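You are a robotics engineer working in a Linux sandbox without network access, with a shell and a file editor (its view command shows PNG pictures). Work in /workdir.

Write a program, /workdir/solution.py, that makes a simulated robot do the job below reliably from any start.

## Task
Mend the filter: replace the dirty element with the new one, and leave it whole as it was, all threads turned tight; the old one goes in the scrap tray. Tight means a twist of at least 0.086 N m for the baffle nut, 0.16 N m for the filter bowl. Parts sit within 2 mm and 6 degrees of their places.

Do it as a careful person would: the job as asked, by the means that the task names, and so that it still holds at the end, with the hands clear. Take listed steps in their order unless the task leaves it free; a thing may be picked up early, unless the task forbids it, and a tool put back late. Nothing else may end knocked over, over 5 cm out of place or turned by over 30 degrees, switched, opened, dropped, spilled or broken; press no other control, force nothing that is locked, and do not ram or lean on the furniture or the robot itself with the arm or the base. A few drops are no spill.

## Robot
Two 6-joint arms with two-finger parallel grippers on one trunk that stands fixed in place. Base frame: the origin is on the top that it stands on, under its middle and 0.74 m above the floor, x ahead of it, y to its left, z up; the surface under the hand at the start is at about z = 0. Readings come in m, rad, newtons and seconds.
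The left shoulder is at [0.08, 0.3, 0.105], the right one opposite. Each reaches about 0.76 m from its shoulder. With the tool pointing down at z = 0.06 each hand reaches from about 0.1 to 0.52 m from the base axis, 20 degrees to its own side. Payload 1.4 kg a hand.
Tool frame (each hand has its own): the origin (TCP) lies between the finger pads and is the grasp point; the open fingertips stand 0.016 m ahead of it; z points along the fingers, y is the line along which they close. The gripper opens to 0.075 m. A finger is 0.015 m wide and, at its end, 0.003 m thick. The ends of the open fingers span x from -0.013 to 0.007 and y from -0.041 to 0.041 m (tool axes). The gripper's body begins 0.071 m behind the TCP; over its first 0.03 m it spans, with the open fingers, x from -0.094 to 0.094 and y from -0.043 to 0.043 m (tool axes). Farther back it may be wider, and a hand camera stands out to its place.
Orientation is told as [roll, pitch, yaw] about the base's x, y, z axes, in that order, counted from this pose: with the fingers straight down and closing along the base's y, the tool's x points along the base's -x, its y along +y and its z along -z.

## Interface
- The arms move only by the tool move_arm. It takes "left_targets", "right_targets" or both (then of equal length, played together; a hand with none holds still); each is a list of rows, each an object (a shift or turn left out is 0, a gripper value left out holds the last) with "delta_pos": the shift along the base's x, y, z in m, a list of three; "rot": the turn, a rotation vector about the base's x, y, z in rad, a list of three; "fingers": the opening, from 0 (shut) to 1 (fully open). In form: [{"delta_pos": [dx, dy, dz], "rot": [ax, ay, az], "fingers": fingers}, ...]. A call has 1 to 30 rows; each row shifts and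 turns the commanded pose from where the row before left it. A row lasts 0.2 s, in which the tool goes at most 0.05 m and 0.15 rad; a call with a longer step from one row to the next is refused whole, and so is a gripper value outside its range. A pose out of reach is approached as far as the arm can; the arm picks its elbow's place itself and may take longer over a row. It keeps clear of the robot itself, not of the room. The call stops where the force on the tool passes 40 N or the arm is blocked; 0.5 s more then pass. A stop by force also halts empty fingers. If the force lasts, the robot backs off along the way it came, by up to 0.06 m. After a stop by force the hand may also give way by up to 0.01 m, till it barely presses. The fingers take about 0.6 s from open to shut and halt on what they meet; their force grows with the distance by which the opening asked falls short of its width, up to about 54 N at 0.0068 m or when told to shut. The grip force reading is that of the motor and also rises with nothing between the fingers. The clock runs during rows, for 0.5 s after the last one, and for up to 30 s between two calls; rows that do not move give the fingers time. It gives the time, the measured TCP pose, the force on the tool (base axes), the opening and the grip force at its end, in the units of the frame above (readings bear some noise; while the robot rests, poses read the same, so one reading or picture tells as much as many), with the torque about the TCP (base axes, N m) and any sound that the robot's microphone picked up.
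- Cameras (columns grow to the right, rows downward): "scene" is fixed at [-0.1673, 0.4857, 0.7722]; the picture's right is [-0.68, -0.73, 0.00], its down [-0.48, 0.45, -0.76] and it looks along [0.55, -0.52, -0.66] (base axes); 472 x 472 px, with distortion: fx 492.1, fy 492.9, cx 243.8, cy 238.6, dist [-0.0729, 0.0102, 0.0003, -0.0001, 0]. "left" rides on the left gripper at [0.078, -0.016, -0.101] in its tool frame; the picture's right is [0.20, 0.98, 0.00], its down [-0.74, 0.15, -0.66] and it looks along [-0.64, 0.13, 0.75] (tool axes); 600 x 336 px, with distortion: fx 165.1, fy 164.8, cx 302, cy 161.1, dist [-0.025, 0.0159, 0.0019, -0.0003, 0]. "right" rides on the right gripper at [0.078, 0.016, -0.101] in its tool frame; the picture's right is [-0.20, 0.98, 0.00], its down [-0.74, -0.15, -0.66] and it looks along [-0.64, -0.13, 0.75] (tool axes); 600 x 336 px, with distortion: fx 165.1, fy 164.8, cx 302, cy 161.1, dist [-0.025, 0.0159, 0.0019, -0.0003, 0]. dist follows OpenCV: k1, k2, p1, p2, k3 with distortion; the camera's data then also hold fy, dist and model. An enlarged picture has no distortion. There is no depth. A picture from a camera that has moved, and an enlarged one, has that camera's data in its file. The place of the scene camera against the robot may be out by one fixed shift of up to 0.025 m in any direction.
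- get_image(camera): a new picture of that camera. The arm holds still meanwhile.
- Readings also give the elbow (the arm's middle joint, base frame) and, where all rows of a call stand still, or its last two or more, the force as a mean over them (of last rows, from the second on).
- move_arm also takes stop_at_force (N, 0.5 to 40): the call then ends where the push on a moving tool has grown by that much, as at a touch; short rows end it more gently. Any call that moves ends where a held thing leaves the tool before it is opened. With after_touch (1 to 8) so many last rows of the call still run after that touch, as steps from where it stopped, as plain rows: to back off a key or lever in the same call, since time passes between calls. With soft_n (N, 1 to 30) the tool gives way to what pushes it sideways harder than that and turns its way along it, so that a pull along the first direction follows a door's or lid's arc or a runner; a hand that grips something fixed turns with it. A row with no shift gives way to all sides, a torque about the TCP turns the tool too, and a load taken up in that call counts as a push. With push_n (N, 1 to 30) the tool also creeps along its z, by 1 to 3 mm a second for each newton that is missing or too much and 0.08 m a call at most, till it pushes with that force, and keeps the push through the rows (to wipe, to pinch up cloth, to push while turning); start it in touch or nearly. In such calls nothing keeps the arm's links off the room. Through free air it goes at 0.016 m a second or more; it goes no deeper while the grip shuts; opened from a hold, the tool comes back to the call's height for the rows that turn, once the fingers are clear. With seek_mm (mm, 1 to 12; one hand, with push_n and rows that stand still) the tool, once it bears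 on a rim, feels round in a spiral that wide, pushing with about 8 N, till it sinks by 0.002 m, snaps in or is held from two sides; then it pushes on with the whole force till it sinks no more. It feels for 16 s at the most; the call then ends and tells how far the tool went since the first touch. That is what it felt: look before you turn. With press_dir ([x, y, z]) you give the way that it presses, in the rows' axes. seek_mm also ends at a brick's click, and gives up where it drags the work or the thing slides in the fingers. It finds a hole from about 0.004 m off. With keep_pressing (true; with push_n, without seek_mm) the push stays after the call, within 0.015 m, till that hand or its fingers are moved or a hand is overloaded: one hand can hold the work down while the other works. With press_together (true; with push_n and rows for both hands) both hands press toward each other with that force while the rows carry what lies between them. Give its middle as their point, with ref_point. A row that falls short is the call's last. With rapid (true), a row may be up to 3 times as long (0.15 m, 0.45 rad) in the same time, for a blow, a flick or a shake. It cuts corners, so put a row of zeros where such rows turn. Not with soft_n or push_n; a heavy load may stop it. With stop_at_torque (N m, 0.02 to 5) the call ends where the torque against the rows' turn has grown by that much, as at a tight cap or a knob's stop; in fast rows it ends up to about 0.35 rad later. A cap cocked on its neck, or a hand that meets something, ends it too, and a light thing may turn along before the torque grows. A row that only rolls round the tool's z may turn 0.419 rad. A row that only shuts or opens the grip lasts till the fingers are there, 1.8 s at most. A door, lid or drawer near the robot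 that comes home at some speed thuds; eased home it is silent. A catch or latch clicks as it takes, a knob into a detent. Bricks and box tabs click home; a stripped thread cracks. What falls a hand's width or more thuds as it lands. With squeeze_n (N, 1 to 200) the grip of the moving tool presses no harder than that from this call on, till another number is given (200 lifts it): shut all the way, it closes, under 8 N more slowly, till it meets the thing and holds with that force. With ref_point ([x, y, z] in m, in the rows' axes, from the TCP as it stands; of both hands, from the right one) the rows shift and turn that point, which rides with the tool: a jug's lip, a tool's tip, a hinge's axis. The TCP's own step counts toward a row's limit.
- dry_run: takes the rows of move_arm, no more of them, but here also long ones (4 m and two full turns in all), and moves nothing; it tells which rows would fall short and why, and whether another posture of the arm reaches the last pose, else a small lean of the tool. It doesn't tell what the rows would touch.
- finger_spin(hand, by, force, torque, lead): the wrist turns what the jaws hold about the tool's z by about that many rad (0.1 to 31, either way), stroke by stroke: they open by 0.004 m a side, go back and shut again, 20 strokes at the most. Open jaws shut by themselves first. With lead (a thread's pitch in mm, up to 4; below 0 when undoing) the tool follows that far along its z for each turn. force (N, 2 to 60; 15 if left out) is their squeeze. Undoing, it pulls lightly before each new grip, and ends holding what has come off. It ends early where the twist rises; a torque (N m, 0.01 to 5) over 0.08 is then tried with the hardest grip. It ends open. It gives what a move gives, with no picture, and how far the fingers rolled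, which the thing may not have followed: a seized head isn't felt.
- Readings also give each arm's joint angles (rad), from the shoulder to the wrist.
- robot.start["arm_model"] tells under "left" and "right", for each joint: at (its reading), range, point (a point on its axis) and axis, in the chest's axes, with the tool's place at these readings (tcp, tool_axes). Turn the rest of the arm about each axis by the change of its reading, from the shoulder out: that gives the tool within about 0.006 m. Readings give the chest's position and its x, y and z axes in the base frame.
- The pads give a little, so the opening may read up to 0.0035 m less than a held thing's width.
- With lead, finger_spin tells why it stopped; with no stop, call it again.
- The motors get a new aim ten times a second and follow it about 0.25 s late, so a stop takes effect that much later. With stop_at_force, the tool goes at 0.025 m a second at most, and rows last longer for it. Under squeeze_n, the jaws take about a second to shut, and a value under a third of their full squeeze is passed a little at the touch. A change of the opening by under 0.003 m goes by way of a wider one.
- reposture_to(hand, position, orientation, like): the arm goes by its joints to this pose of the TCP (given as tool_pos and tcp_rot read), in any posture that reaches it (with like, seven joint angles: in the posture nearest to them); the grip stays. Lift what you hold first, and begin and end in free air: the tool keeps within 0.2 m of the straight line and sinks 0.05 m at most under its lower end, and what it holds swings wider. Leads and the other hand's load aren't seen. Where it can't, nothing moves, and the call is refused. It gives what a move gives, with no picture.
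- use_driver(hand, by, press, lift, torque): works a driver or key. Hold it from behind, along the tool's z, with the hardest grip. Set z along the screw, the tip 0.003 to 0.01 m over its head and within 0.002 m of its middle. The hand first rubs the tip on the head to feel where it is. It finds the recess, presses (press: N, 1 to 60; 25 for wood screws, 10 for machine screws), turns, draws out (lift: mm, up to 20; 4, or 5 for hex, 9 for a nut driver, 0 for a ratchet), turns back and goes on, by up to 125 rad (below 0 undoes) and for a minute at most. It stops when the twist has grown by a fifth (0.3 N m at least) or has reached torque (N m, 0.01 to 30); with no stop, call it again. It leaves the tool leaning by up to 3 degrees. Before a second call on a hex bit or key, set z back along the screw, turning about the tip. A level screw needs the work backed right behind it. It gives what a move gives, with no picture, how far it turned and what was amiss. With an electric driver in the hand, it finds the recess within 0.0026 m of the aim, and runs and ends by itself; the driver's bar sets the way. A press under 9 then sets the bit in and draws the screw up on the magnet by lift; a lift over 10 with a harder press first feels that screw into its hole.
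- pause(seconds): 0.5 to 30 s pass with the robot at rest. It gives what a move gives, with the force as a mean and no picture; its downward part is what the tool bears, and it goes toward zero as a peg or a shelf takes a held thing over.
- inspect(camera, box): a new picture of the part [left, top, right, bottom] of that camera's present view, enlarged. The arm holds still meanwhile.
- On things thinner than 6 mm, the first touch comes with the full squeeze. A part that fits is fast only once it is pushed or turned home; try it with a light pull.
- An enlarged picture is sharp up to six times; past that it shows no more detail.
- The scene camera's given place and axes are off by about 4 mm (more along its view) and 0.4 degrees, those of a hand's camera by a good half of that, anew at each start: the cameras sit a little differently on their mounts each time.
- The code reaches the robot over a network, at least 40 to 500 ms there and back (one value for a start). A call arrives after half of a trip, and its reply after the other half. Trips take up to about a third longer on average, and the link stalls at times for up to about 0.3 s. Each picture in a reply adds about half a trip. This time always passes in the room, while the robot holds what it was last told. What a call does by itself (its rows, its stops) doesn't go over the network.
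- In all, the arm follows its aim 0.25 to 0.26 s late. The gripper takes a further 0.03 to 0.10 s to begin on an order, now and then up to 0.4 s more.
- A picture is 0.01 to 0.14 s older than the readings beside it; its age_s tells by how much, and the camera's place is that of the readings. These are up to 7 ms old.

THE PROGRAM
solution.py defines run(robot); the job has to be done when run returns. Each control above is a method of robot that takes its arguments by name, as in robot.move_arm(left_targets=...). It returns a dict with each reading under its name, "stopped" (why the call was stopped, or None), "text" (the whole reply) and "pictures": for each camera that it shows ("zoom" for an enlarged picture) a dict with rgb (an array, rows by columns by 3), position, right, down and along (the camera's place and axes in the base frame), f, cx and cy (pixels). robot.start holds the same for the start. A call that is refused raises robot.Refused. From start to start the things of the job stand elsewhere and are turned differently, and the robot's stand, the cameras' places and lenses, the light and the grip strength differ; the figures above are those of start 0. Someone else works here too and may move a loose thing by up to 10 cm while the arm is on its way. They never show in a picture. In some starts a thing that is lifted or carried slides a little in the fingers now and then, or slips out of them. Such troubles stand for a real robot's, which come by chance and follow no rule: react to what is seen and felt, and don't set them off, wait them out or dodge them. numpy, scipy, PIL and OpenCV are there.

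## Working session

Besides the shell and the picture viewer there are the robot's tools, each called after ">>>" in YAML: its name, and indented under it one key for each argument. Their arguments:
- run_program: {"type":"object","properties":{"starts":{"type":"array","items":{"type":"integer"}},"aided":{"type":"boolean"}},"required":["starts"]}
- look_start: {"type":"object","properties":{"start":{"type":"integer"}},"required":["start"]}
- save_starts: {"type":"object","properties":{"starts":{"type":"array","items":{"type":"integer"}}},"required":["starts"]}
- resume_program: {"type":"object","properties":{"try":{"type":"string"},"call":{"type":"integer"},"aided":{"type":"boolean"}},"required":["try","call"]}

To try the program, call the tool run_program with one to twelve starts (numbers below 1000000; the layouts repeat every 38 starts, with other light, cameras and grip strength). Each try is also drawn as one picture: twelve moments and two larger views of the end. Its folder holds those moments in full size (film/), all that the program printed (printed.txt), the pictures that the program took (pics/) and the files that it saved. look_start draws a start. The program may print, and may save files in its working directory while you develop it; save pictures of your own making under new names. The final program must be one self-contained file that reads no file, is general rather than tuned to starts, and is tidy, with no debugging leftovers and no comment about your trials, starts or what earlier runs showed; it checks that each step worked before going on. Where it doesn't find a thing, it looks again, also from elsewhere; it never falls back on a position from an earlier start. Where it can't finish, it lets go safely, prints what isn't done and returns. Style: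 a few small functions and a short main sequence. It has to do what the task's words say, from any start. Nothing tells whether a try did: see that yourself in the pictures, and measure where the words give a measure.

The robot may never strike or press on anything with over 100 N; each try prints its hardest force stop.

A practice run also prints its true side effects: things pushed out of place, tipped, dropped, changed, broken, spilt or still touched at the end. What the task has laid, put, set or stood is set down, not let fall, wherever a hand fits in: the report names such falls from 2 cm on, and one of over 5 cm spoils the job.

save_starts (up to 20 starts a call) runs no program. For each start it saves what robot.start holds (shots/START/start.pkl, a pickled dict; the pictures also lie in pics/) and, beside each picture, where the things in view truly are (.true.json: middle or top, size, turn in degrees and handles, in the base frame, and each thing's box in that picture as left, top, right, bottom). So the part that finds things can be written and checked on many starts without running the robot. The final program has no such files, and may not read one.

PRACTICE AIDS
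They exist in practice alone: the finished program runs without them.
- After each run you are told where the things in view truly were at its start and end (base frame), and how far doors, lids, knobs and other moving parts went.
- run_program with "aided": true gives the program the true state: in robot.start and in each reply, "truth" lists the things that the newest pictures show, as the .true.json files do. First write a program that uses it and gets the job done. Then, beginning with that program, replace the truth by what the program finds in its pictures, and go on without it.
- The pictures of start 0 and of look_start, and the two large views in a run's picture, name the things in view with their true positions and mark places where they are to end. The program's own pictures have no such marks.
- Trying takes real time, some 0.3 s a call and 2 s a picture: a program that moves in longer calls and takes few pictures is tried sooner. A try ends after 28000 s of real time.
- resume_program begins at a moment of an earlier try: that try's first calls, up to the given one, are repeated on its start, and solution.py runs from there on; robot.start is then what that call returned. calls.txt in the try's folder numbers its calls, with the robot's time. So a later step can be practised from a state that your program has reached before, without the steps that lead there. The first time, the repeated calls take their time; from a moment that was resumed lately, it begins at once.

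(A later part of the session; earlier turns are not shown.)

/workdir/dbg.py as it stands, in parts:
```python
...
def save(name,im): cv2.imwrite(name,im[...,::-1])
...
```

```bash
cd /workdir && cat solution.py
```

```text
"""Mend an air filter: take it apart, swap the element, and put it together again.

One arm does the work, guided by the camera on its hand. Things are found by colour and measured by fitting
their outlines; the filter itself is the target against which the arm's own errors are measured.
"""
from dataclasses import dataclass, replace
from functools import partial
from itertools import product
from typing import Callable

import cv2
import numpy as np
from scipy import ndimage
from scipy.spatial.transform import Rotation

X, Y, Z = np.eye(3)
DOWN = np.diag([-1.0, 1.0, -1.0])


class Setback(Exception):
    """A step did not work out."""


# Poses


def unit(v):
    return v / (np.linalg.norm(v, axis=-1, keepdims=True) + 1e-12)


def span(a, b):
    """Level distance between points."""
    return np.linalg.norm(a[..., :2] - b[..., :2], axis=-1)


def lack(value, wanted):
    return np.maximum(wanted - value, 0)


def wrapped(angle):
    return (angle + np.pi) % (2 * np.pi) - np.pi


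def turn(v):
    return Rotation.from_rotvec(v.reshape(-1, 3)).as_matrix().reshape(v.shape + (3,))


def frame(p=(0, 0, 0), R=np.eye(3)):
    """Poses are 4 x 4 matrices; most helpers also take arrays of them."""
    p, R = np.asarray(p, float), np.asarray(R)
    T = np.zeros(np.broadcast_shapes(p.shape[:-1], R.shape[:-2]) + (4, 4))
    T[..., :3, :3], T[..., :3, 3], T[..., 3, 3] = R, p, 1
    return T


def standing(p, yaw=0.0):
    return frame(p, turn(np.multiply.outer(yaw, Z)))


def inv(T):
    return np.linalg.inv(T)


def nudge(x):
    return frame(x[..., :3], turn(x[..., 3:]))


def step(A, B):
    """Shift and turn from pose A to pose B, in the axes that both are given in."""
    R = B[..., :3, :3] @ np.swapaxes(A[..., :3, :3], -1, -2)
    rotation = Rotation.from_matrix(R.reshape(-1, 3, 3)).as_rotvec().reshape(R.shape[:-1])
    return np.concatenate([B[..., :3, 3] - A[..., :3, 3], rotation], -1)


def offset(A, B):
    """Shift and turn from pose A to pose B, in A's own axes."""
    return step(np.eye(4), inv(A) @ B)


def apart(A, B):
    """How far poses differ, counting turns by what they move at the fingers."""
    return np.linalg.norm(step(A, B) * [1, 1, 1, 0.04, 0.04, 0.04], axis=-1)


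def carry(T, P):
    return P @ np.swapaxes(T[..., :3, :3], -1, -2) + (T[:3, 3] if T.ndim == 2 else T[..., None, :3, 3])


def raised(T, height):
    return frame(np.multiply.outer(height, Z)) @ T


def yaw_of(T):
    return np.arctan2(-T[..., 0, 1], T[..., 1, 1])


def hand_pose(p, yaw=0.0, tilt=0.0):
    """The hand at a point, pointing down but for a tilt in the plane of its flat fingers."""
    return standing(p, yaw) @ frame(R=turn(np.multiply.outer(tilt, -Y)) @ DOWN)


def carrying(held, foot, yaw):
    """The pose of the hand, at this yaw, in which a part held like this stands upright with its foot there."""
    return standing(foot, yaw - yaw_of(inv(held))) @ inv(held)


# Pictures

TONES = np.float32([[1 / 3, 1 / 3, 1 / 3], [1, -1, 0], [0.5, 0.5, -1]])
COLOURS = {  # bounds on how much lighter, redder and yellower than the table
    "table": [(-0.55, 0.55), (-0.1, 0.1), (-0.12, 0.12)],
    "red": [(-2, 1), (0.6, 3), (-1, 3)],
    "yellow": [(-1, 1), (-1, 0.5), (0.8, 3)],
    "brown": [(-1.3, -0.2), (0.25, 0.6), (0.38, 0.8)],
    "brass": [(-1.3, -0.15), (0.2, 0.6), (0.35, 0.95)],
    "white": [(-0.3, 2), (0.03, 0.3), (0.15, 0.55)],
    "black": [(-3, -0.6), (-0.2, 0.28), (-0.2, 0.4)],
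}


class View:
    """A picture with its camera."""

    def __init__(self, picture, table=0):
        axes = np.array([picture["right"], picture["down"], picture["along"]]).T
        self.T = frame(picture["position"], Rotation.from_matrix(axes).as_matrix())
        self.f = np.array([picture["f"], picture.get("fy", picture["f"])])
        self.c = np.array([picture["cx"], picture["cy"]])
        self.k = picture.get("dist", (0, 0))
        self.size = np.array(picture["rgb"].shape[1::-1])
        self.log = np.log(cv2.GaussianBlur(picture["rgb"].astype(np.float32), (0, 0), 0.8) + 25)
        self.table = table

    def bend(self, x):
        r = np.minimum((x * x).sum(-1, keepdims=True), 6)
        return 1 + self.k[0] * r + self.k[1] * r * r

    def pixel(self, P, T=np.eye(4)):
        d = carry(inv(self.T) @ T, P)
        x = d[..., :2] / np.maximum(d[..., 2:], 1e-3)
        return self.c + self.f * x * self.bend(x)

    def on_plane(self, uv, z):
        x = seen = (np.asarray(uv, float) - self.c) / self.f
        for _ in range(6):
            x = seen / self.bend(x)
        d = np.concatenate([x, np.ones_like(x[..., :1])], -1) @ self.T[:3, :3].T
        return self.T[:3, 3] + d * (z - self.T[2, 3]) / np.minimum(d[..., 2:], -1e-3)

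    def holds(self, uv):
        return ((uv >= 2) & (uv <= self.size - 3)).all(-1)

    def eye(self, T=np.eye(4)):
        return carry(inv(T), self.T[:3, 3])

    def floor(self):
        return self.on_plane(np.dstack(np.meshgrid(*map(np.arange, self.size))), 0)

    def table_tone(self):
        floor = self.floor()
        near = (span(floor, self.eye()) < 0.3) & (abs(floor[..., 0] - 0.2) < 0.1)
        return np.median(self.log[near] @ TONES.T, axis=0)

    def mask(self, colour):
        tones, (low, high) = cv2.blur(self.log, (3, 3)) @ TONES.T - self.table, np.transpose(COLOURS[colour])
        return ((tones > low) & (tones < high)).all(-1)

    def shows(self, colour, uv):
        u, v = np.moveaxis(np.clip(uv, 0, self.size - 1).round().astype(int), -1, 0)
        return self.mask(colour)[v, u] & self.holds(uv)

    def spots(self, colour, radius, z):
        """Where, at this height, patches of a colour and about this size lie; the likeliest first."""
        labels, _ = ndimage.label(ndimage.binary_closing(self.mask(colour)))
        table, found = self.mask("table") | self.mask("yellow"), []
        for label in np.flatnonzero(np.bincount(labels.ravel())[1:] >= 10) + 1:
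            patch = np.uint8(labels == label)
            spot = self.on_plane(np.argwhere(patch).mean(0)[::-1], z)
            ahead = carry(inv(self.T), spot)
            size = patch.sum() * ahead[2] ** 3 / np.linalg.norm(ahead) / (np.pi * (radius * self.f[0]) ** 2)
            around = table[cv2.dilate(patch, np.ones((11, 11))) > cv2.dilate(patch, np.ones((5, 5)))].mean()
            if 0.1 < size < 4 and span(spot, self.eye()) < 0.65 and (around > 0.3 or colour in ("red", "yellow")):
                found.append((abs(np.log(size)) - around, spot))
        return [spot for _, spot in sorted(found, key=lambda entry: entry[0])]


# Outlines. A row of edges holds a point, the direction along the edge, the outward direction and the kind of contrast.

ANY, BRIGHT, DARK, RED, BLUE, BRASS = range(6)
MIX = np.float32([[0, 0, 0], [.33, .33, .33], [-.33, -.33, -.33], [.5, -.3, -.2], [-.6, 0, .6], [.4, .2, -.6]])


def line(a, b, out, kind, gap=0.002):
    a, b = np.array(a, float), np.array(b, float)
    n = max(2, int(np.linalg.norm(b - a) / gap))
    s = (np.arange(n)[:, None] + 0.5) / n
    return np.hstack([a + s * (b - a), np.tile(np.r_[unit(b - a), out, kind], (n, 1))])


def circle(r, z, kind, sign=1):
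    a = np.linspace(0, 2 * np.pi, int(np.clip(r / 0.0004, 16, 56)), endpoint=False)[:, None]
    d = np.cos(a) * X + np.sin(a) * Y
    return np.hstack([r * d + z * Z, np.cross(Z, d), sign * d, np.full_like(a, kind)])


def front(edges, eye, sign=1):
    return edges[sign * ((eye - edges[:, :3]) * edges[:, 6:9]).sum(1) > 0]


def rim(r, z, end, eye, kind):
    """The half of a cylinder's upper (end 1) or lower (end -1) rim that lies on its outline."""
    if (eye[2] - z) * end > 0:
        return front(circle(r, z, kind), eye, -1)
    edges = front(circle(r, z, kind), eye)
    edges[:, 6:9] = end * Z
    return edges


def flanks(r, low, high, eye, kind):
    e = unit(eye * [1, 1, 0])
    k = min(r / np.hypot(*eye[:2]), 1)
    sides = [k * e + s * np.sqrt(1 - k * k) * np.cross(Z, e) for s in (1, -1)]
    return np.vstack([line(r * d + low * Z, r * d + high * Z, d, kind, 0.0015) for d in sides])


def cylinder(r, low, high, eye, kind):
    return np.vstack([flanks(r, low, high, eye, kind), rim(r, low, -1, eye, kind), rim(r, high, 1, eye, kind)])


def placed(model, T, eye):
    edges, R = model(carry(inv(T), eye)), T[:3, :3].T
    return np.hstack([carry(T, edges[:, :3]), edges[:, 3:6] @ R, edges[:, 6:9] @ R, edges[:, 9:]])


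def past_cylinder(edges, eye, r, low, high, T=np.eye(4), behind=False):
    """Those of the edges that a cylinder does not hide, nor, if asked, stand behind."""
    P, eye = carry(inv(T), edges[:, :3]), carry(inv(T), eye)
    d = eye - P
    a, b = (d[:, :2] ** 2).sum(1), (P * d)[:, :2].sum(1)
    root = np.sqrt(np.maximum(b * b - a * ((P[:, :2] ** 2).sum(1) - r * r), 0))
    ends = (np.array([[low], [high]]) - P[:, 2]) / d[:, 2]
    first, last = np.maximum((-b - root) / a, ends.min(0)), np.minimum((root - b) / a, ends.max(0))
    return edges[np.maximum(first, -1 if behind else 0.004) >= last]


def past_box(edges, eye, low, high):
    a, b = ((np.array(corner) - edges[:, :3]) / (eye - edges[:, :3]) for corner in (low, high))
    return edges[np.maximum(np.minimum(a, b).max(1), 0.004) >= np.maximum(a, b).min(1)]


def head_edges(eye):
    """The filter's foot plate, the blue plugs in its ports and its label."""
    plugs = [frame(0.0245 * Z, turn(s * np.pi / 2 * X)) for s in (1, -1)]
    edges = [placed(lambda e: cylinder(0.008, 0.0355, 0.0395, e, BLUE), T, eye) for T in plugs]
    for out, along, a, b in [side for s in (1, -1) for side in ((s * X, Y, 0.035, 0.0475), (s * Y, X, 0.0495, 0.033))]:
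        if not a < eye @ out < a + 0.02:
            middle = a * out + 0.004 * Z
            edges.append(line(middle - b * along, middle + b * along, out, BRIGHT if eye @ out > a else ANY, 0.003))
    if eye[0] < -0.05:
        corners = [[-0.028, y, z] for y, z in ((-0.022, 0.014), (0.022, 0.014), (0.022, 0.036), (-0.022, 0.036))]
        edges += [line(corners[i], corners[i - 3], out, BRIGHT) for i, out in enumerate((-Z, Y, Z, -Y))]
    edges = past_box(np.vstack(edges), eye, [-0.0275, -0.0275, 0], [0.0275, 0.0275, 0.044])
    for T in plugs:
        edges = past_cylinder(past_cylinder(edges, eye, 0.0095, 0.028, 0.035, T), eye, 0.0077, 0.028, 0.039, T)
    return edges


def guard_edges(eye):
    inner = [front(circle(0.023, 0.06, RED, -1), eye, -1)] * int(eye[2] > 0.08)
    return np.vstack([cylinder(0.026, 0, 0.06, eye, RED), *inner])


def drain_edges(eye):
    collar = np.vstack([rim(0.0043, 0.0742, -1, eye, BRASS), flanks(0.0043, 0.0742, 0.078, eye, BRASS)])
    return np.vstack([rim(0.003, 0.084, 1, eye, BRASS), collar])


def bowl_edges(eye):
    """The dark ring at the foot of the clear bowl, as far as the dome does not veil it; its flanks, dome and drain."""
    upper = front(circle(0.022, 0.0092, DARK), eye)
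    upper[:, 6:9] = Z
    inner = np.vstack([front(circle(0.019, 0, DARK, -1), eye), front(circle(0.019, 0.0092, DARK, -1), eye, -1)])
    inner = inner[abs(inner[:, :3] @ np.cross(Z, unit(eye * [1, 1, 0]))) < 0.016]
    ring = np.vstack([rim(0.022, 0, -1, eye, DARK), rim(0.022, 0.0092, 1, eye, DARK), upper, inner])
    glass = [flanks(0.022, 0.012, 0.06, eye, ANY)[::3], front(circle(0.02, 0.07, BRIGHT), eye)]
    return np.vstack([past_cylinder(ring, eye, 0.021, 0.07, 0.074), *glass, drain_edges(eye)])


def nut_edges(eye):
    flange = np.vstack([rim(0.0144, 0, -1, eye, DARK), rim(0.0144, 0.002, 1, eye, DARK)])
    knob = np.vstack([rim(0.01, 0.0174, 1, eye, DARK), flanks(0.01, 0.006, 0.017, eye, DARK)])
    return np.vstack([past_cylinder(flange, eye, 0.0105, 0.0025, 0.018, behind=True),
                      past_cylinder(knob, eye, 0.0148, 0, 0.002, behind=True)])


def element_edges(eye):
    face = [front(circle(0.012, 0.028, ANY), eye), circle(0.005, 0.028, ANY)] * int(eye[2] > 0.05)
    return np.vstack([cylinder(0.012, 0, 0.028, eye, ANY), *face])


def tray_edges(eye):
    sides = [side for s in (1, -1) for side in ((s * X, Y, 0.05, 0.034), (s * Y, X, 0.04, 0.044))]
    middles = [a * out + (0.001 if eye @ out > a else 0.029) * Z for out, _, a, _ in sides]
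    return np.vstack([line(middle - b * along, middle + b * along, out, BRASS, 0.003)
                      for middle, (out, along, _, b) in zip(middles, sides)])


def finger_edges(gap):
    edges = []
    for s in (1, -1):
        profile = (0.0003, 0.0152), (0.0029, 0.0152), (0.0087, -0.0135), (0.018, -0.034)
        a, b, c, d = [[0.0052, s * (gap / 2 + y), z] for y, z in profile]
        edges += [line(a, b, Z, DARK, 0.0003), line(b, c, s * Y, DARK, 0.001), line(c, d, s * Y, DARK, 0.001)]
    return np.vstack(edges)


def filter_edges(stack):
    """The outline of the filter with these parts on it, the innermost first, each at its height."""
    def model(eye):
        edges = head_edges(eye) if BOWL in stack else np.vstack([head_edges(eye), circle(0.0174, 0.054, DARK)])
        edges = past_cylinder(past_cylinder(edges, eye, 0.017, 0.044, 0.0535), eye, 0.0045, 0.054, 0.092)
        for part, z in stack.items():
            edges = past_cylinder(edges, eye, part.radius + 0.0005, z, z + part.height)
        shown = [(part.edges, z) for part, z in stack.items()][-1:] + [(drain_edges, BOWL.seat)] * (GUARD in stack)
        return np.vstack([edges] + [placed(outline, frame(z * Z), eye) for outline, z in shown])
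    return model


# The things of the job


@dataclass(frozen=True)
class Thing:
    name: str
    edges: Callable
    colour: str
    match: tuple  # the share of its outline that a picture usually shows: upright, and toppled
    radius: float
    height: float
    width: float = 0  # the opening that reads when it is gripped
    grip: float = 0  # height of the TCP over its foot
    tilt: float = 0  # of the hand that takes it
    squeeze: float = 0
    seat: float = 0  # height of its foot when it sits on the filter
    mouth: float = 0  # height at which its foot is held up when it is not centred
    turns: float = 0
    pitch: float = 0
    twist: float = 0  # the reading, with the wrist's friction, at which it is safely tight

    def patches(self):
        """The colour, radius and height of what shows from afar: of the clear bowl, its drain and its ring."""
        if self is BOWL:
            return [(self.colour, 0.005, 0.078), ("black", 0.012, 0.005)]
        return [(self.colour, self.radius, self.height / 2)]

    def leans(self):
        """The angles from upright at which it can come to rest."""
        return {TRAY: [0], NUT: [0, 1.84, np.pi]}.get(self, [0, np.pi / 2])

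    def resting(self, lean):
        """Its pose with its middle over the origin and its top fallen toward x."""
        height = abs(self.radius * np.sin(lean) + self.height / 2 * np.cos(lean))
        return frame(height * Z, turn(lean * Y)) @ frame(-self.height / 2 * Z)

    def held(self, tilt=0.0):
        return inv(hand_pose([0 if self is NUT else -0.002, 0, self.grip], 0.0, tilt))


GUARD = Thing("bowl guard", guard_edges, "red", match=(0.75, 0.7), radius=0.026, height=0.06,
< truncated lines 370-1002 >
...         raise Setback(f"the {part.name} sits askew in the fingers")
        self.held = inv(self.arm.pose) @ fit.T

    # Taking and putting

    def grip(self, part):
        self.arm.fingers(0, squeeze_n=part.squeeze)
        self.load = part
        self.check_grip()
        if part in self.stack:
            hand = self.arm.pose
            self.held = inv(hand) @ standing(self.axis + self.stack[part] * Z, yaw_of(hand @ self.held))

    def release(self):
        self.arm.fingers(self.load.width + OPENING)
        self.load = None

    def rise(self, height):
        self.arm.swing(self.arm.column(self.arm.pose, np.linspace(0, height, 4)[1:]))

    def tilt_for(self, part):
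        """The hand's tilt in taking a part; for the dirty element, as much as lets it reach the tray."""
        beyond = span(self.place[TRAY][:3, 3], self.arm.base) - 0.49 if part is OLD else 0
        return part.tilt + np.clip(4 * beyond, 0, 0.4)

    def grasps(self, part):
        """Poses in which to take a loose part, and their costs. A lying one is taken aslant, from behind its top."""
        T, lean = self.place[part], self.lean[part]
        if not lean:
            more = np.array([0, 0.2, 0.4, -0.3, -0.5])[:, None]
            poses = carrying(part.held(self.tilt_for(part) + more), T[:3, 3], self.arm.bearing(T[:3, 3]) + YAWS)
            return poses, 4 * abs(more) + 0.3 * abs(YAWS)
        tilts = np.array([0.72, -0.55, 0.45, -0.3, 0.15, -0.05])
        point = carry(part.resting(lean), min(0.7 * part.height, part.grip) * Z)
        ends = standing(np.zeros(3), np.array([[0], [np.pi * (part in (OLD, NEW))]]))
        poses = T @ ends @ hand_pose(point, np.pi * (tilts > 0), tilts) @ frame(min(point[2] - 0.02, 0) * Z)
        return poses, -5 * abs(tilts)

    def pick_up(self, part):
        """Take a loose part; one that lies is stood up first."""
        arm, gap, hover = self.arm, part.width + OPENING, part.height - part.grip + 0.035
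        for _ in range(7):
            poses, cost = self.grasps(part)
            cost = cost + 2 * sum(apart(T, poses) < 0.035 for T in self.balked)
            planned = poses[self.choose(poses, cost, gap, 0.02, without=part)]
            self.held = inv(planned) @ self.place[part]
            self.travel(raised(planned, hover), gap)
            if not self.confirm(part):
                continue
            grasp = self.place[part] @ inv(self.held)
            if apart(planned, grasp) > 0.009:
                continue
            arm.straight(raised(grasp, hover - 0.02))
            arm.settle(grasp, within=0.0015, tries=2, pace=0.01)
            self.grip(part)
            del self.place[part]
            if not self.lean[part]:
                return
            tilt = -np.arcsin(grasp[2, 0])
            self.held = part.held(np.clip(tilt - np.sign(tilt) * np.pi / 2, -0.63, 0.8))
            self.park(part)
        raise Setback(f"the {part.name} does not keep still")

    def take_off(self, part):
        """Grip the outermost part, unscrew it if it has a thread, and lift it off the filter."""
        arm, ahead, foot = self.arm, self.arm.bearing(self.axis), self.axis + self.stack[part] * Z
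        rolls = np.array([-SWEEP]) if part.turns else YAWS
        tilts = self.tilt_for(part) + np.array([0] if part.turns else [0, 0.15, 0.3])[:, None]
        clear = max([STUD_TOP] + [z + inner.height for inner, z in self.stack.items() if inner is not part]) + 0.005
        poses, gap = carrying(part.held(tilts), foot, ahead + rolls), part.width + OPENING
        grasp = poses[self.choose(poses, 2 * tilts + 0.5 * abs(rolls), gap, clear - foot[2], without=self.stack)]
        self.held, roll = inv(grasp) @ standing(foot), wrapped(yaw_of(grasp) - ahead)
        self.travel(raised(grasp, self.top + 0.025 - grasp[2, 3]), gap)
        self.see_filter()
        arm.settle(self.over(foot[2], roll), within=0.0015, tries=2, pace=0.012)
        self.grip(part)
        if part.turns:
            self.unscrew(part)
        arm.straight(self.over(clear, self.roll), pace=0.008)
        self.check_grip()
        del self.stack[part]

    def bring(self, feet, cost):
        """Carry the part to just over the best of these spots; gives that spot and the hand's yaw."""
        yaws = self.arm.bearing(feet)[:, None] + YAWS
        poses = carrying(self.held, feet[:, None], yaws)
        best = self.choose(poses, cost[:, None] + 0.3 * abs(YAWS), self.load.width + OPENING, 0.02)
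        self.travel(raised(poses[best], 0.045))
        return feet[best[0]], yaws[best]

    def let_go(self):
        """Take back any push, open, and lift the fingers clear of the part."""
        height = self.load.height + 0.035 - (self.arm.pose[2, 3] - self.foot[2])
        self.arm.straight(self.arm.pose)
        self.release()
        self.rise(height)

    def set_down(self, foot, yaw):
        """Lower the part step by step until it sinks no more, and let go.

        An early touch is put down to the part having slid in the fingers, but it takes a second try to be sure.
        """
        arm, part, heights = self.arm, self.load, []
        for z in np.r_[0.035, 0.029, 0.022, np.arange(0.016, -0.07, -0.004)]:
            arm.swing(arm.column(carrying(self.held, foot, yaw), [z]), bound=bool(heights))
            heights.append(self.foot[2] - foot[2])
            if len(heights) > 3 and heights[-4] - heights[-1] < 0.006:
                break
        early = heights[-1]
        self.held = inv(arm.pose) @ raised(arm.pose @ self.held, np.clip(early, -0.008, 0.008) - early)
        if early > 0.018:
            self.spoilt.append((foot, 0.02, 0.03))
            raise Setback(f"the {part.name} touches down too early")
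        self.place[part], self.lean[part] = standing(self.foot, yaw_of(arm.pose @ self.held)), 0
        self.let_go()
        self.confirm(part)

    def park(self, part):
        """Stand the part on a spot that is seen to be free, well away from other things and from the robot."""
        self.room.note(self.arm.look(), self.axis)
        feet, fresh = self.room.cells[::4, ::4].reshape(-1, 3), self.room.fresh[::4, ::4].ravel()
        room = self.room.clearance(feet, self.posts() + self.body() + self.spoilt)
        stretch = abs(span(feet, self.arm.base) - 0.28)
        fair = (room > part.radius + 0.02) & (stretch < 0.1) & (feet[:, 0] > 0.14) & (span(feet, self.axis) > 0.11)
        fair &= span(feet, self.place[TRAY][:3, 3]) > TRAY.radius
        cost = 30 * lack(room, 0.08) + 30 * lack(fresh, part.radius + 0.01)
        cost += 10 * lack(self.room.leeway(feet), 0.12) + 8 * lack(feet[:, 0], 0.22)
        cost = (cost + 2 * span(feet, self.axis) + 3 * stretch)[fair]
        best = cost.argsort()[:12]
        self.set_down(*self.bring(feet[fair][best], cost[best]))

    def scrap(self, part):
        """Stand the part in the tray, and see that it is there."""
        inside = np.array([(x, y, TRAY_FLOOR) for x in (-0.018, 0, 0.018) for y in (-0.01, 0, 0.01)])
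        for _ in range(4):
            tray = self.place[TRAY]
            foot, yaw = self.bring(carry(tray, inside), 30 * span(inside, np.zeros(3)))
            if self.confirm(TRAY):
                self.set_down(carry(self.place[TRAY] @ inv(tray), foot), yaw)
                break
        if self.load or (abs(carry(inv(self.place[TRAY]), self.place[part][:3, 3])[:2]) > [0.043, 0.033]).any():
            raise Setback(f"the {part.name} is not in the tray")

    # Threads and seats

    def stroke(self, z, roll, **options):
        """Roll the hand about the filter's axis, easing in and out."""
        start = self.roll
        s = (1 - np.cos(np.linspace(0, np.pi, int(abs(roll - start) / 0.27) + 2)[1:])) / 2
        return self.arm.follow(self.arm.reach(self.over(z, start + s * (roll - start))), rapid=True, **options)

    def regrip(self, part, roll):
        self.release()
        self.held = part.held()
        self.stroke(self.stack[part], roll)
        self.arm.settle(self.over(self.stack[part], roll), within=0.0015, tries=2)
        self.grip(part)

    def comes_off(self):
        """Pull lightly; a part that its thread holds is let down again."""
        before = self.arm.pose
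        self.arm.straight(raised(before, 0.007), pace=0.004, bound=True)
        if self.arm.pose[2, 3] - before[2, 3] > 0.004:
            return True
        self.arm.straight(before)
        return False

    def unscrew(self, part):
        """Turn stroke by stroke until the part lets itself be lifted."""
        if self.stack[part] != part.seat and self.comes_off():
            return
        for _ in range(2 * part.turns + 4):
            self.stack[part] = min(self.stack[part] + part.pitch * SWEEP / np.pi, part.seat + part.turns * part.pitch)
            self.stroke(self.stack[part], SWEEP, bound=True)
            if self.comes_off():
                return
            self.regrip(part, -SWEEP)
        raise Setback(f"the {part.name} does not come off")

    def tighten(self, part):
        """Turn on in small steps; true once the twist has read tight twice running."""
        count = 0
        for roll in np.arange(self.roll, -SWEEP - 0.1, -0.06)[1:9]:
            self.arm.follow(self.arm.reach(self.over(self.stack[part], roll)[None]), bound=True)
            count = count + 1 if self.arm.reading("moment")[2] > part.twist else 0
            if count == 2:
                return True
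        return False

    def screw_home(self, part):
        """Turn stroke by stroke until the part is tight; that must not come much before the end of its thread."""
        turned = 2 * SWEEP
        for _ in range(2 * part.turns + 4):
            self.regrip(part, SWEEP)
            self.stack[part] = max(self.stack[part] - part.pitch * SWEEP / np.pi, part.seat)
            easy = self.stroke(self.stack[part], -SWEEP, bound=True, stop_at_torque=0.6 * part.twist)
            tight = not easy and self.tighten(part)
            turned += SWEEP - self.roll
            if tight and turned > 0.75 * 2 * np.pi * part.turns:
                self.stack[part] = part.seat
                return
            if tight:
                raise Setback(f"the {part.name} jams before it is home")
        raise Setback(f"the {part.name} does not get tight")

    def press_home(self, part):
        """Push the part down to its seat; the guard has to be heard snapping in."""
        self.arm.heard = ""
        for depth in (0.004, 0.009, 0.014):
            self.arm.straight(self.over(part.seat - depth, self.roll), pace=0.005, bound=True)
            if part is not GUARD or "snap" in self.arm.heard:
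                self.stack[part] = part.seat
                return
        raise Setback(f"the {part.name} does not snap in")

    def enters(self, part, roll, aside):
        """Lower the part onto the filter; true if it has gone on, or its thread has caught."""
        self.arm.settle(frame(aside) @ self.over(part.mouth + 0.004, roll), pace=0.012)
        self.arm.straight(frame(aside) @ self.over(part.mouth - 0.009, roll), pace=0.003, bound=True)
        self.check_grip()
        if not part.turns:
            return self.foot[2] < part.mouth - 0.005
        self.stroke(self.foot[2] - 0.004, -SWEEP, bound=True)
        if self.comes_off():
            return False
        self.stack[part] = part.seat + (part.turns - SWEEP / np.pi) * part.pitch
        return True

    def mount(self, part):
        """Put the part on the filter, fasten it, and see that it sits."""
        hover, rolls = self.top + 0.01, np.array([SWEEP]) if part.turns else YAWS
        if not part.turns:
            rolls = np.r_[rolls, wrapped(yaw_of(inv(self.held)) - self.arm.bearing(self.axis))]
        poses = self.over(part.seat, rolls)
        cost = abs(yaw_of(poses @ self.held)) if part is GUARD else abs(rolls)
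        roll = rolls[self.choose(poses, cost, part.width + OPENING, hover - part.seat, without=self.stack)]
        for attempt in range(6):
            self.travel(self.over(hover, roll))
            self.see_load()
            self.see_filter()
            if self.enters(part, roll, turn(2.4 * attempt * Z) @ (0.0004 * attempt * X)):
                break
        else:
            raise Setback(f"the {part.name} does not go on")
        (self.screw_home if part.turns else self.press_home)(part)
        self.let_go()
        self.see_filter()
        z = self.height_on_filter(part)
        if z is None or z > part.seat + 0.004:
            raise Setback(f"the {part.name} is not seen in its seat")

    # Whole steps

    def free_hand(self):
        """Stand down what the hand still carries, or else open it and lift it clear."""
        if not self.load:
            return
        self.arm.fingers(0)
        if self.load not in self.stack and self.arm.reading("finger_gap") > 0.005:
            self.park(self.load)
        else:
            self.release()
            self.rise(0.04)

    def move(self, part, deliver):
        """Take a part from where it is and deliver it. After a setback, find it anew and start over."""
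        for attempt in range(6):
            try:
                if attempt:
                    self.free_hand()
                    self.locate(part)
                (self.take_off if part in self.stack else self.pick_up)(part)
                return deliver(part)
            except (Setback, self.arm.robot.Refused) as setback:
                print(f"Setback with the {part.name}: {setback}")
                self.balked.append(self.arm.pose)
        raise Setback(f"too many setbacks with the {part.name}")

    def withdraw(self):
        """Stand down whatever is still held, and lift the hand clear of the work."""
        for _ in range(4):
            try:
                self.free_hand()
                return self.travel(self.arm.true_pose(self.arm.posture(0, 0)))
            except Exception as trouble:
                print(f"Setback in withdrawing: {trouble}")


def steps(job):
    return [
        ("find the filter, the new element and the scrap tray", job.survey),
        ("take off the bowl guard", lambda: job.move(GUARD, job.park)),
        ("unscrew the filter bowl", lambda: job.move(BOWL, job.park)),
        ("unscrew the baffle nut", lambda: job.move(NUT, job.park)),
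        ("put the dirty element in the scrap tray", lambda: job.move(OLD, job.scrap)),
        ("put on the new element", lambda: job.move(NEW, job.mount)),
        ("screw the baffle nut tight", lambda: job.move(NUT, job.mount)),
        ("screw the filter bowl tight", lambda: job.move(BOWL, job.mount)),
        ("put on the bowl guard", lambda: job.move(GUARD, job.mount)),
    ]


def run(robot):
    job = Job(robot)
    todo = steps(job)
    try:
        while todo:
            todo[0][1]()
            todo.pop(0)
        print("The filter is mended.")
    except Exception as trouble:
        print(f"Stopped: {trouble}. Not done: " + "; ".join(name for name, _ in todo) + ".")
    job.withdraw()
```

```bash
cd /workdir && for s in 210 228; do echo "=== $s"; wc -l runs/045_start$s/calls.txt; head -c 1500 runs/045_start$s/calls.txt; echo; ls runs/045_start$s/pics | wc -l; ls runs/045_start$s/pics | grep png | tr '\n' ' '; echo; ls runs/045_start$s/film; done; grep -n "def check_grip" -A12 solution.py
```

```text
=== 210
449 runs/045_start210/calls.txt
1 1.2 s move_arm
2 2.5 s move_arm
3 5.6 s move_arm
4 5.8 s get_image
5 6.2 s inspect
6 10.1 s move_arm
7 10.3 s get_image
8 10.7 s inspect
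9 11.4 s inspect
10 15.1 s move_arm
11 15.2 s inspect
12 18.9 s move_arm
13 19.1 s inspect
14 22.5 s move_arm
15 22.7 s inspect
16 26.6 s move_arm
17 26.8 s inspect
18 30.4 s move_arm
19 30.6 s inspect
20 32.4 s move_arm
21 32.5 s get_image
22 36.2 s move_arm
23 36.4 s get_image
24 36.7 s inspect
25 39.6 s move_arm
26 39.8 s get_image
27 40.1 s inspect
28 43.9 s move_arm
29 44.1 s get_image
30 44.4 s inspect
31 48.0 s move_arm
32 48.2 s get_image
33 50.5 s move_arm
34 50.8 s get_image
35 51.0 s inspect
36 51.6 s get_image
37 51.9 s inspect
38 52.2 s inspect
39 52.5 s inspect
40 53.6 s move_arm
41 53.8 s get_image
42 54.1 s inspect
43 54.5 s inspect
44 54.8 s inspect
45 58.0 s move_arm
46 58.2 s get_image
47 58.6 s inspect
48 59.0 s inspect
49 59.5 s dry_run
50 61.2 s move_arm
51 61.4 s inspect
52 63.5 s move_arm
53 65.6 s move_arm
54 68.7 s move_arm
55 68.9 s get_image
56 69.2 s dry_run
57 73.8 s move_arm
58 74.8 s move_arm
59 75.7 s move_arm
60 76.7 s move_arm
61 77.6 s move_arm
62 78.5 s move_arm
63 79.4 s move_arm
64 80.3 s move_arm
65 81.2 s move_arm
66 82.1 s move_arm
67 83.0 s move_arm
68 84.0 s move_arm
69 85.1 s move_arm
70 86.2 s move_arm
71 86.4 s inspect
72 86.7 s dry_run
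73 90.2 s move_arm
74 90.4 s inspect
75 92.7 s move_arm
76 93.6 s move_arm
77 95.5 s move_arm
78 99.2 s move_arm
79 100.3 s move_arm
80 101.2 s move_arm
81 102
160
000_left.png 000_right.png 000_scene.png 005_left.png 006_zoom.png 008_right.png 009_zoom.png 011_zoom.png 013_zoom.png 016_zoom.png 018_zoom.png 021_zoom.png 023_zoom.png 026_right.png 028_right.png 029_zoom.png 032_right.png 033_zoom.png 035_right.png 036_zoom.png 039_right.png 041_right.png 042_zoom.png 043_right.png 044_zoom.png 045_zoom.png 046_zoom.png 049_right.png 050_zoom.png 051_zoom.png 052_zoom.png 054_right.png 055_zoom.png 056_zoom.png 060_zoom.png 065_right.png 084_zoom.png 088_zoom.png 121_right.png 137_zoom.png 141_zoom.png 216_right.png 234_zoom.png 238_zoom.png 244_zoom.png 260_zoom.png 263_zoom.png 271_zoom.png 272_zoom.png 281_zoom.png 282_zoom.png 286_zoom.png 291_right.png 309_zoom.png 311_zoom.png 312_zoom.png 313_right.png 314_zoom.png 317_zoom.png 323_right.png 342_zoom.png 344_zoom.png 345_zoom.png 346_right.png 347_zoom.png 351_zoom.png 358_zoom.png 359_zoom.png 428_zoom.png 429_zoom.png 432_zoom.png 439_zoom.png 440_zoom.png 475_zoom.png 476_zoom.png 479_zoom.png 487_zoom.png 488_zoom.png 497_zoom.png 498_zoom.png 
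00_0s.png
01_27s.png
02_66s.png
03_90s.png
04_126s.png
05_162s.png
06_229s.png
07_282s.png
08_389s.png
09_481s.png
10_627s.png
11_686s.png
=== 228
451 runs/045_start228/calls.txt
1 1.2 s move_arm
2 2.4 s move_arm
3 5.3 s move_arm
4 5.4 s get_image
5 5.6 s inspect
6 9.2 s move_arm
7 9.2 s get_image
8 9.4 s inspect
9 12.9 s move_arm
10 12.9 s inspect
11 15.6 s move_arm
12 15.6 s inspect
13 18.9 s move_arm
14 19.0 s inspect
15 22.6 s move_arm
16 22.7 s inspect
17 26.2 s move_arm
18 26.2 s inspect
19 28.1 s move_arm
20 28.2 s get_image
21 28.3 s inspect
22 31.7 s move_arm
23 31.9 s get_image
24 32.0 s inspect
25 34.7 s move_arm
26 34.8 s get_image
27 34.9 s inspect
28 38.5 s move_arm
29 38.6 s get_image
30 42.1 s move_arm
31 42.2 s get_image
32 44.3 s move_arm
33 44.4 s get_image
34 44.6 s get_image
35 44.8 s inspect
36 44.9 s inspect
37 45.0 s inspect
38 45.9 s move_arm
39 46.0 s get_image
40 46.2 s inspect
41 46.3 s inspect
42 49.4 s move_arm
43 49.4 s get_image
44 49.6 s inspect
45 49.8 s inspect
46 50.1 s inspect
47 50.4 s inspect
48 53.6 s move_arm
49 53.7 s get_image
50 53.8 s inspect
51 54.1 s dry_run
52 56.7 s move_arm
53 56.8 s inspect
54 58.7 s move_arm
55 59.5 s move_arm
56 61.4 s move_arm
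57 64.4 s move_arm
58 64.5 s get_image
59 64.7 s dry_run
60 67.1 s move_arm
61 67.9 s move_arm
62 68.7 s move_arm
63 69.4 s move_arm
64 70.2 s move_arm
65 71.0 s move_arm
66 71.8 s move_arm
67 72.6 s move_arm
68 73.4 s move_arm
69 74.2 s move_arm
70 74.9 s move_arm
71 75.9 s move_arm
72 76.9 s move_arm
73 77.0 s inspect
74 77.1 s dry_run
75 82.3 s move_arm
76 82.4 s inspect
77 84.5 s move_arm
78 85.2 s move_arm
79 87.2 s move_arm
80 90.8 s move_arm
81 91.8 s 
170
000_left.png 000_right.png 000_scene.png 005_left.png 006_zoom.png 008_right.png 009_zoom.png 012_zoom.png 014_zoom.png 017_zoom.png 019_zoom.png 022_zoom.png 024_left.png 025_zoom.png 028_left.png 029_zoom.png 031_left.png 032_zoom.png 035_left.png 037_left.png 040_left.png 041_left.png 042_zoom.png 043_zoom.png 044_zoom.png 046_left.png 047_zoom.png 048_zoom.png 051_left.png 052_zoom.png 053_zoom.png 054_zoom.png 055_zoom.png 057_left.png 058_zoom.png 062_zoom.png 068_left.png 085_zoom.png 089_zoom.png 121_left.png 139_zoom.png 142_zoom.png 216_left.png 234_zoom.png 237_zoom.png 245_zoom.png 251_left.png 271_zoom.png 274_zoom.png 275_zoom.png 276_left.png 277_zoom.png 279_left.png 280_zoom.png 283_zoom.png 290_zoom.png 305_zoom.png 308_zoom.png 315_zoom.png 316_zoom.png 325_zoom.png 326_zoom.png 329_zoom.png 334_left.png 352_zoom.png 354_zoom.png 355_zoom.png 356_left.png 358_left.png 359_zoom.png 363_zoom.png 370_zoom.png 371_zoom.png 434_zoom.png 435_zoom.png 438_zoom.png 445_zoom.png 446_zoom.png 475_zoom.png 476_zoom.png 479_zoom.png 486_zoom.png 487_zoom.png 497_zoom.png 498_zoom.png 
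00_0s.png
01_26s.png
02_64s.png
03_91s.png
04_117s.png
05_145s.png
06_208s.png
07_258s.png
08_325s.png
09_405s.png
10_564s.png
11_640s.png
987:    def check_grip(self):
988-        excess = self.arm.reading("finger_gap") - self.load.width
989-        if not -0.003 < excess < (0.012 if self.lean.get(self.load) else 0.003):
990-            raise Setback(f"the {self.load.name} is not in the fingers as it should be")
991-
992-    def see_load(self):
993-        """Measure how the part sits in the fingers, through which it may have slid."""
994-        self.check_grip()
995-        part, guess = self.load, self.arm.pose @ frame(-self.held[1, 3] * Y) @ self.held
996-        view = self.arm.look(carry(guess, part.height / 2 * Z), part.height / 2 + 0.025)
997-        axes = np.kron(np.eye(2), self.held[:3, :3].T)
998-        doubt = axes @ np.diag([0.003, 0.0006, 0.003, 0.01, 0.06, 0.01]) ** 2 @ axes.T
999-        feet = self.arm.pose[2, 3] - np.arange(part.grip - 0.004, part.height + 0.012, 0.004)
```

View /workdir/runs/045_start210/film.png

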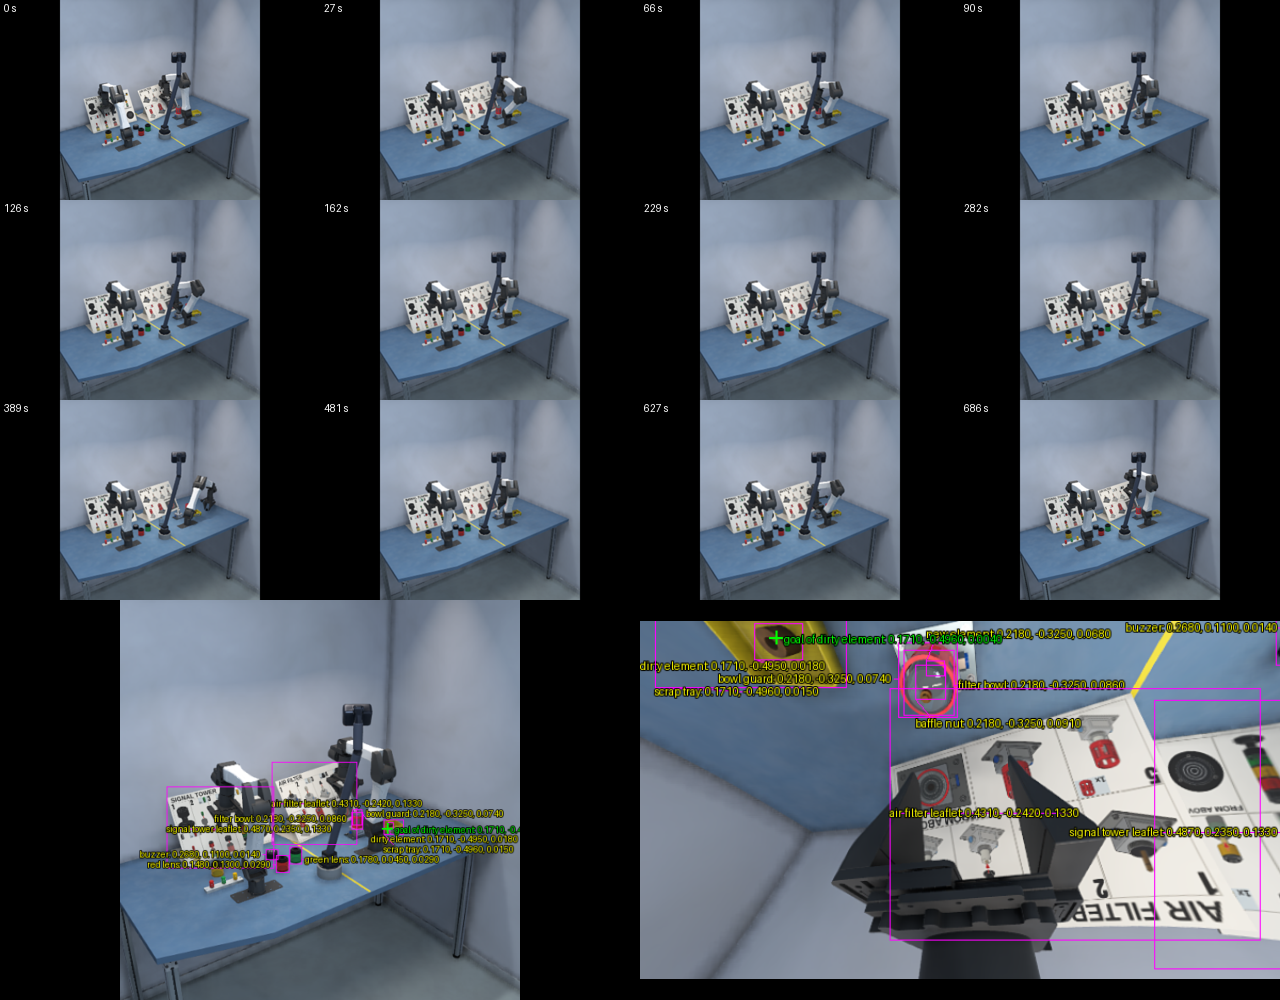

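View /workdir/runs/045_start228/film.png

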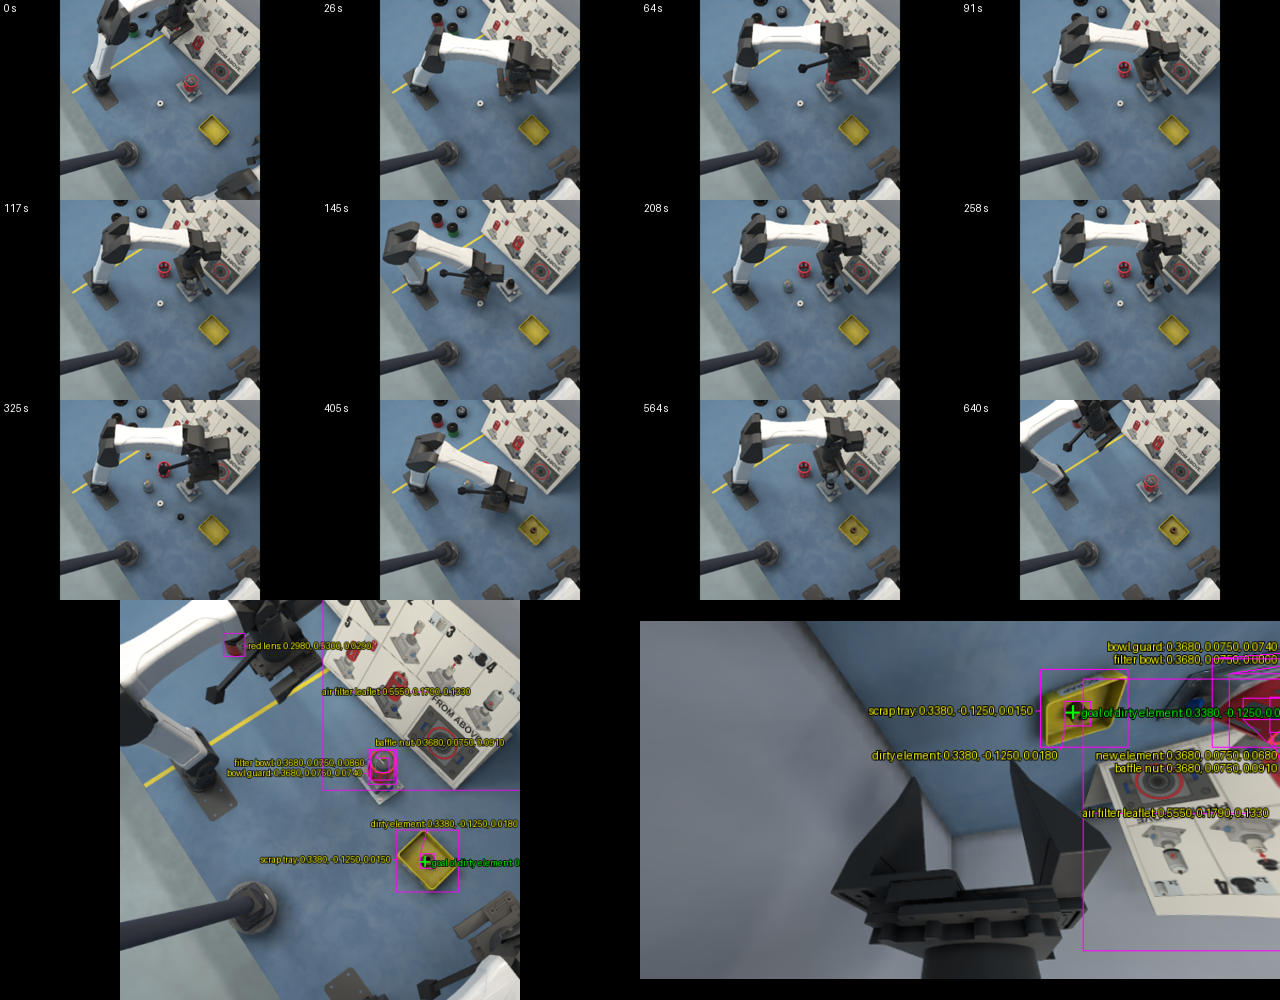

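```bash
cd /workdir && python3 - <<'E'
from PIL import Image, ImageDraw
import glob
def sheet(run, ids, out):
    tiles=[]
    for i in ids:
        f=glob.glob(f'runs/{run}/pics/{i:03d}_*.png')[0]
        im=Image.open(f).convert('RGB'); im.thumbnail((420,330))
        t=Image.new('RGB',(420,330)); t.paste(im,(0,0)); ImageDraw.Draw(t).text((4,4),f.split('/')[-1],fill=(255,255,0)); tiles.append(t)
    n=4; S=Image.new('RGB',(420*n,330*((len(tiles)+n-1)//n)))
    for k,t in enumerate(tiles): S.paste(t,(420*(k%n),330*(k//n)))
    S.save(out)
sheet('045_start210',[286,291,309,311,312,314,317,323,342,344,347,351,358,359],'/tmp/s210.png')
sheet('045_start228',[237,245,251,271,274,275,283,290,305,329,334,352,354,359,363,370],'/tmp/s228.png')
E
grep -n "^NUT\|^OLD\|^NEW\|^BOWL" -A2 solution.py; ls /workdir | head -80
```

```text
371:BOWL = Thing("filter bowl", bowl_edges, "brass", match=(0.6, 0.48), radius=0.022, height=0.084,
372-             width=0.0432, grip=0.034, squeeze=30, seat=0.044, mouth=0.0535, turns=2, pitch=0.0025, twist=0.4)
373:NUT = Thing("baffle nut", nut_edges, "black", match=(0.9, 0.85), radius=0.0145, height=0.018,
374-            width=0.0192, grip=0.024, squeeze=36, seat=0.082, mouth=0.09, turns=6, pitch=0.00125, twist=0.24)
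375:OLD = Thing("dirty element", element_edges, "brown", match=(0.76, 0.88), radius=0.012, height=0.028,
376-            width=0.0232, grip=0.023, tilt=0.3, squeeze=12, seat=0.054, mouth=0.09)
377:NEW = replace(OLD, name="new element", colour="white")
378-TRAY = Thing("scrap tray", tray_edges, "yellow", match=(0.62,), radius=0.055, height=0.03)
379-WHOLE = {part: part.seat for part in (OLD, NUT, BOWL, GUARD)}
__pycache__
ck
core.py
dbg.py
dev.py
dims.py
dims2.py
downs.py
drop_plans.py
edge.py
ev.py
fit0.pkl
fit10.pkl
fit15.pkl
fit2.pkl
job.py
job_v1.py
job_v2.py
job_v3.py
job_v4.py
job_v5.py
job_v6.py
kin.py
lay.py
mv.py
off.py
parts.py
pics
runs
scenefit.pkl
sheet.py
shots
slk.py
solution.py
start0
t1.py
t10.py
t11.py
t2.py
t20.py
t21.py
t22.py
t23.py
t3.py
t4.py
t5.py
t6.py
t7.py
t8.py
t9.py
turned.py
vis.py
wrap.py
```

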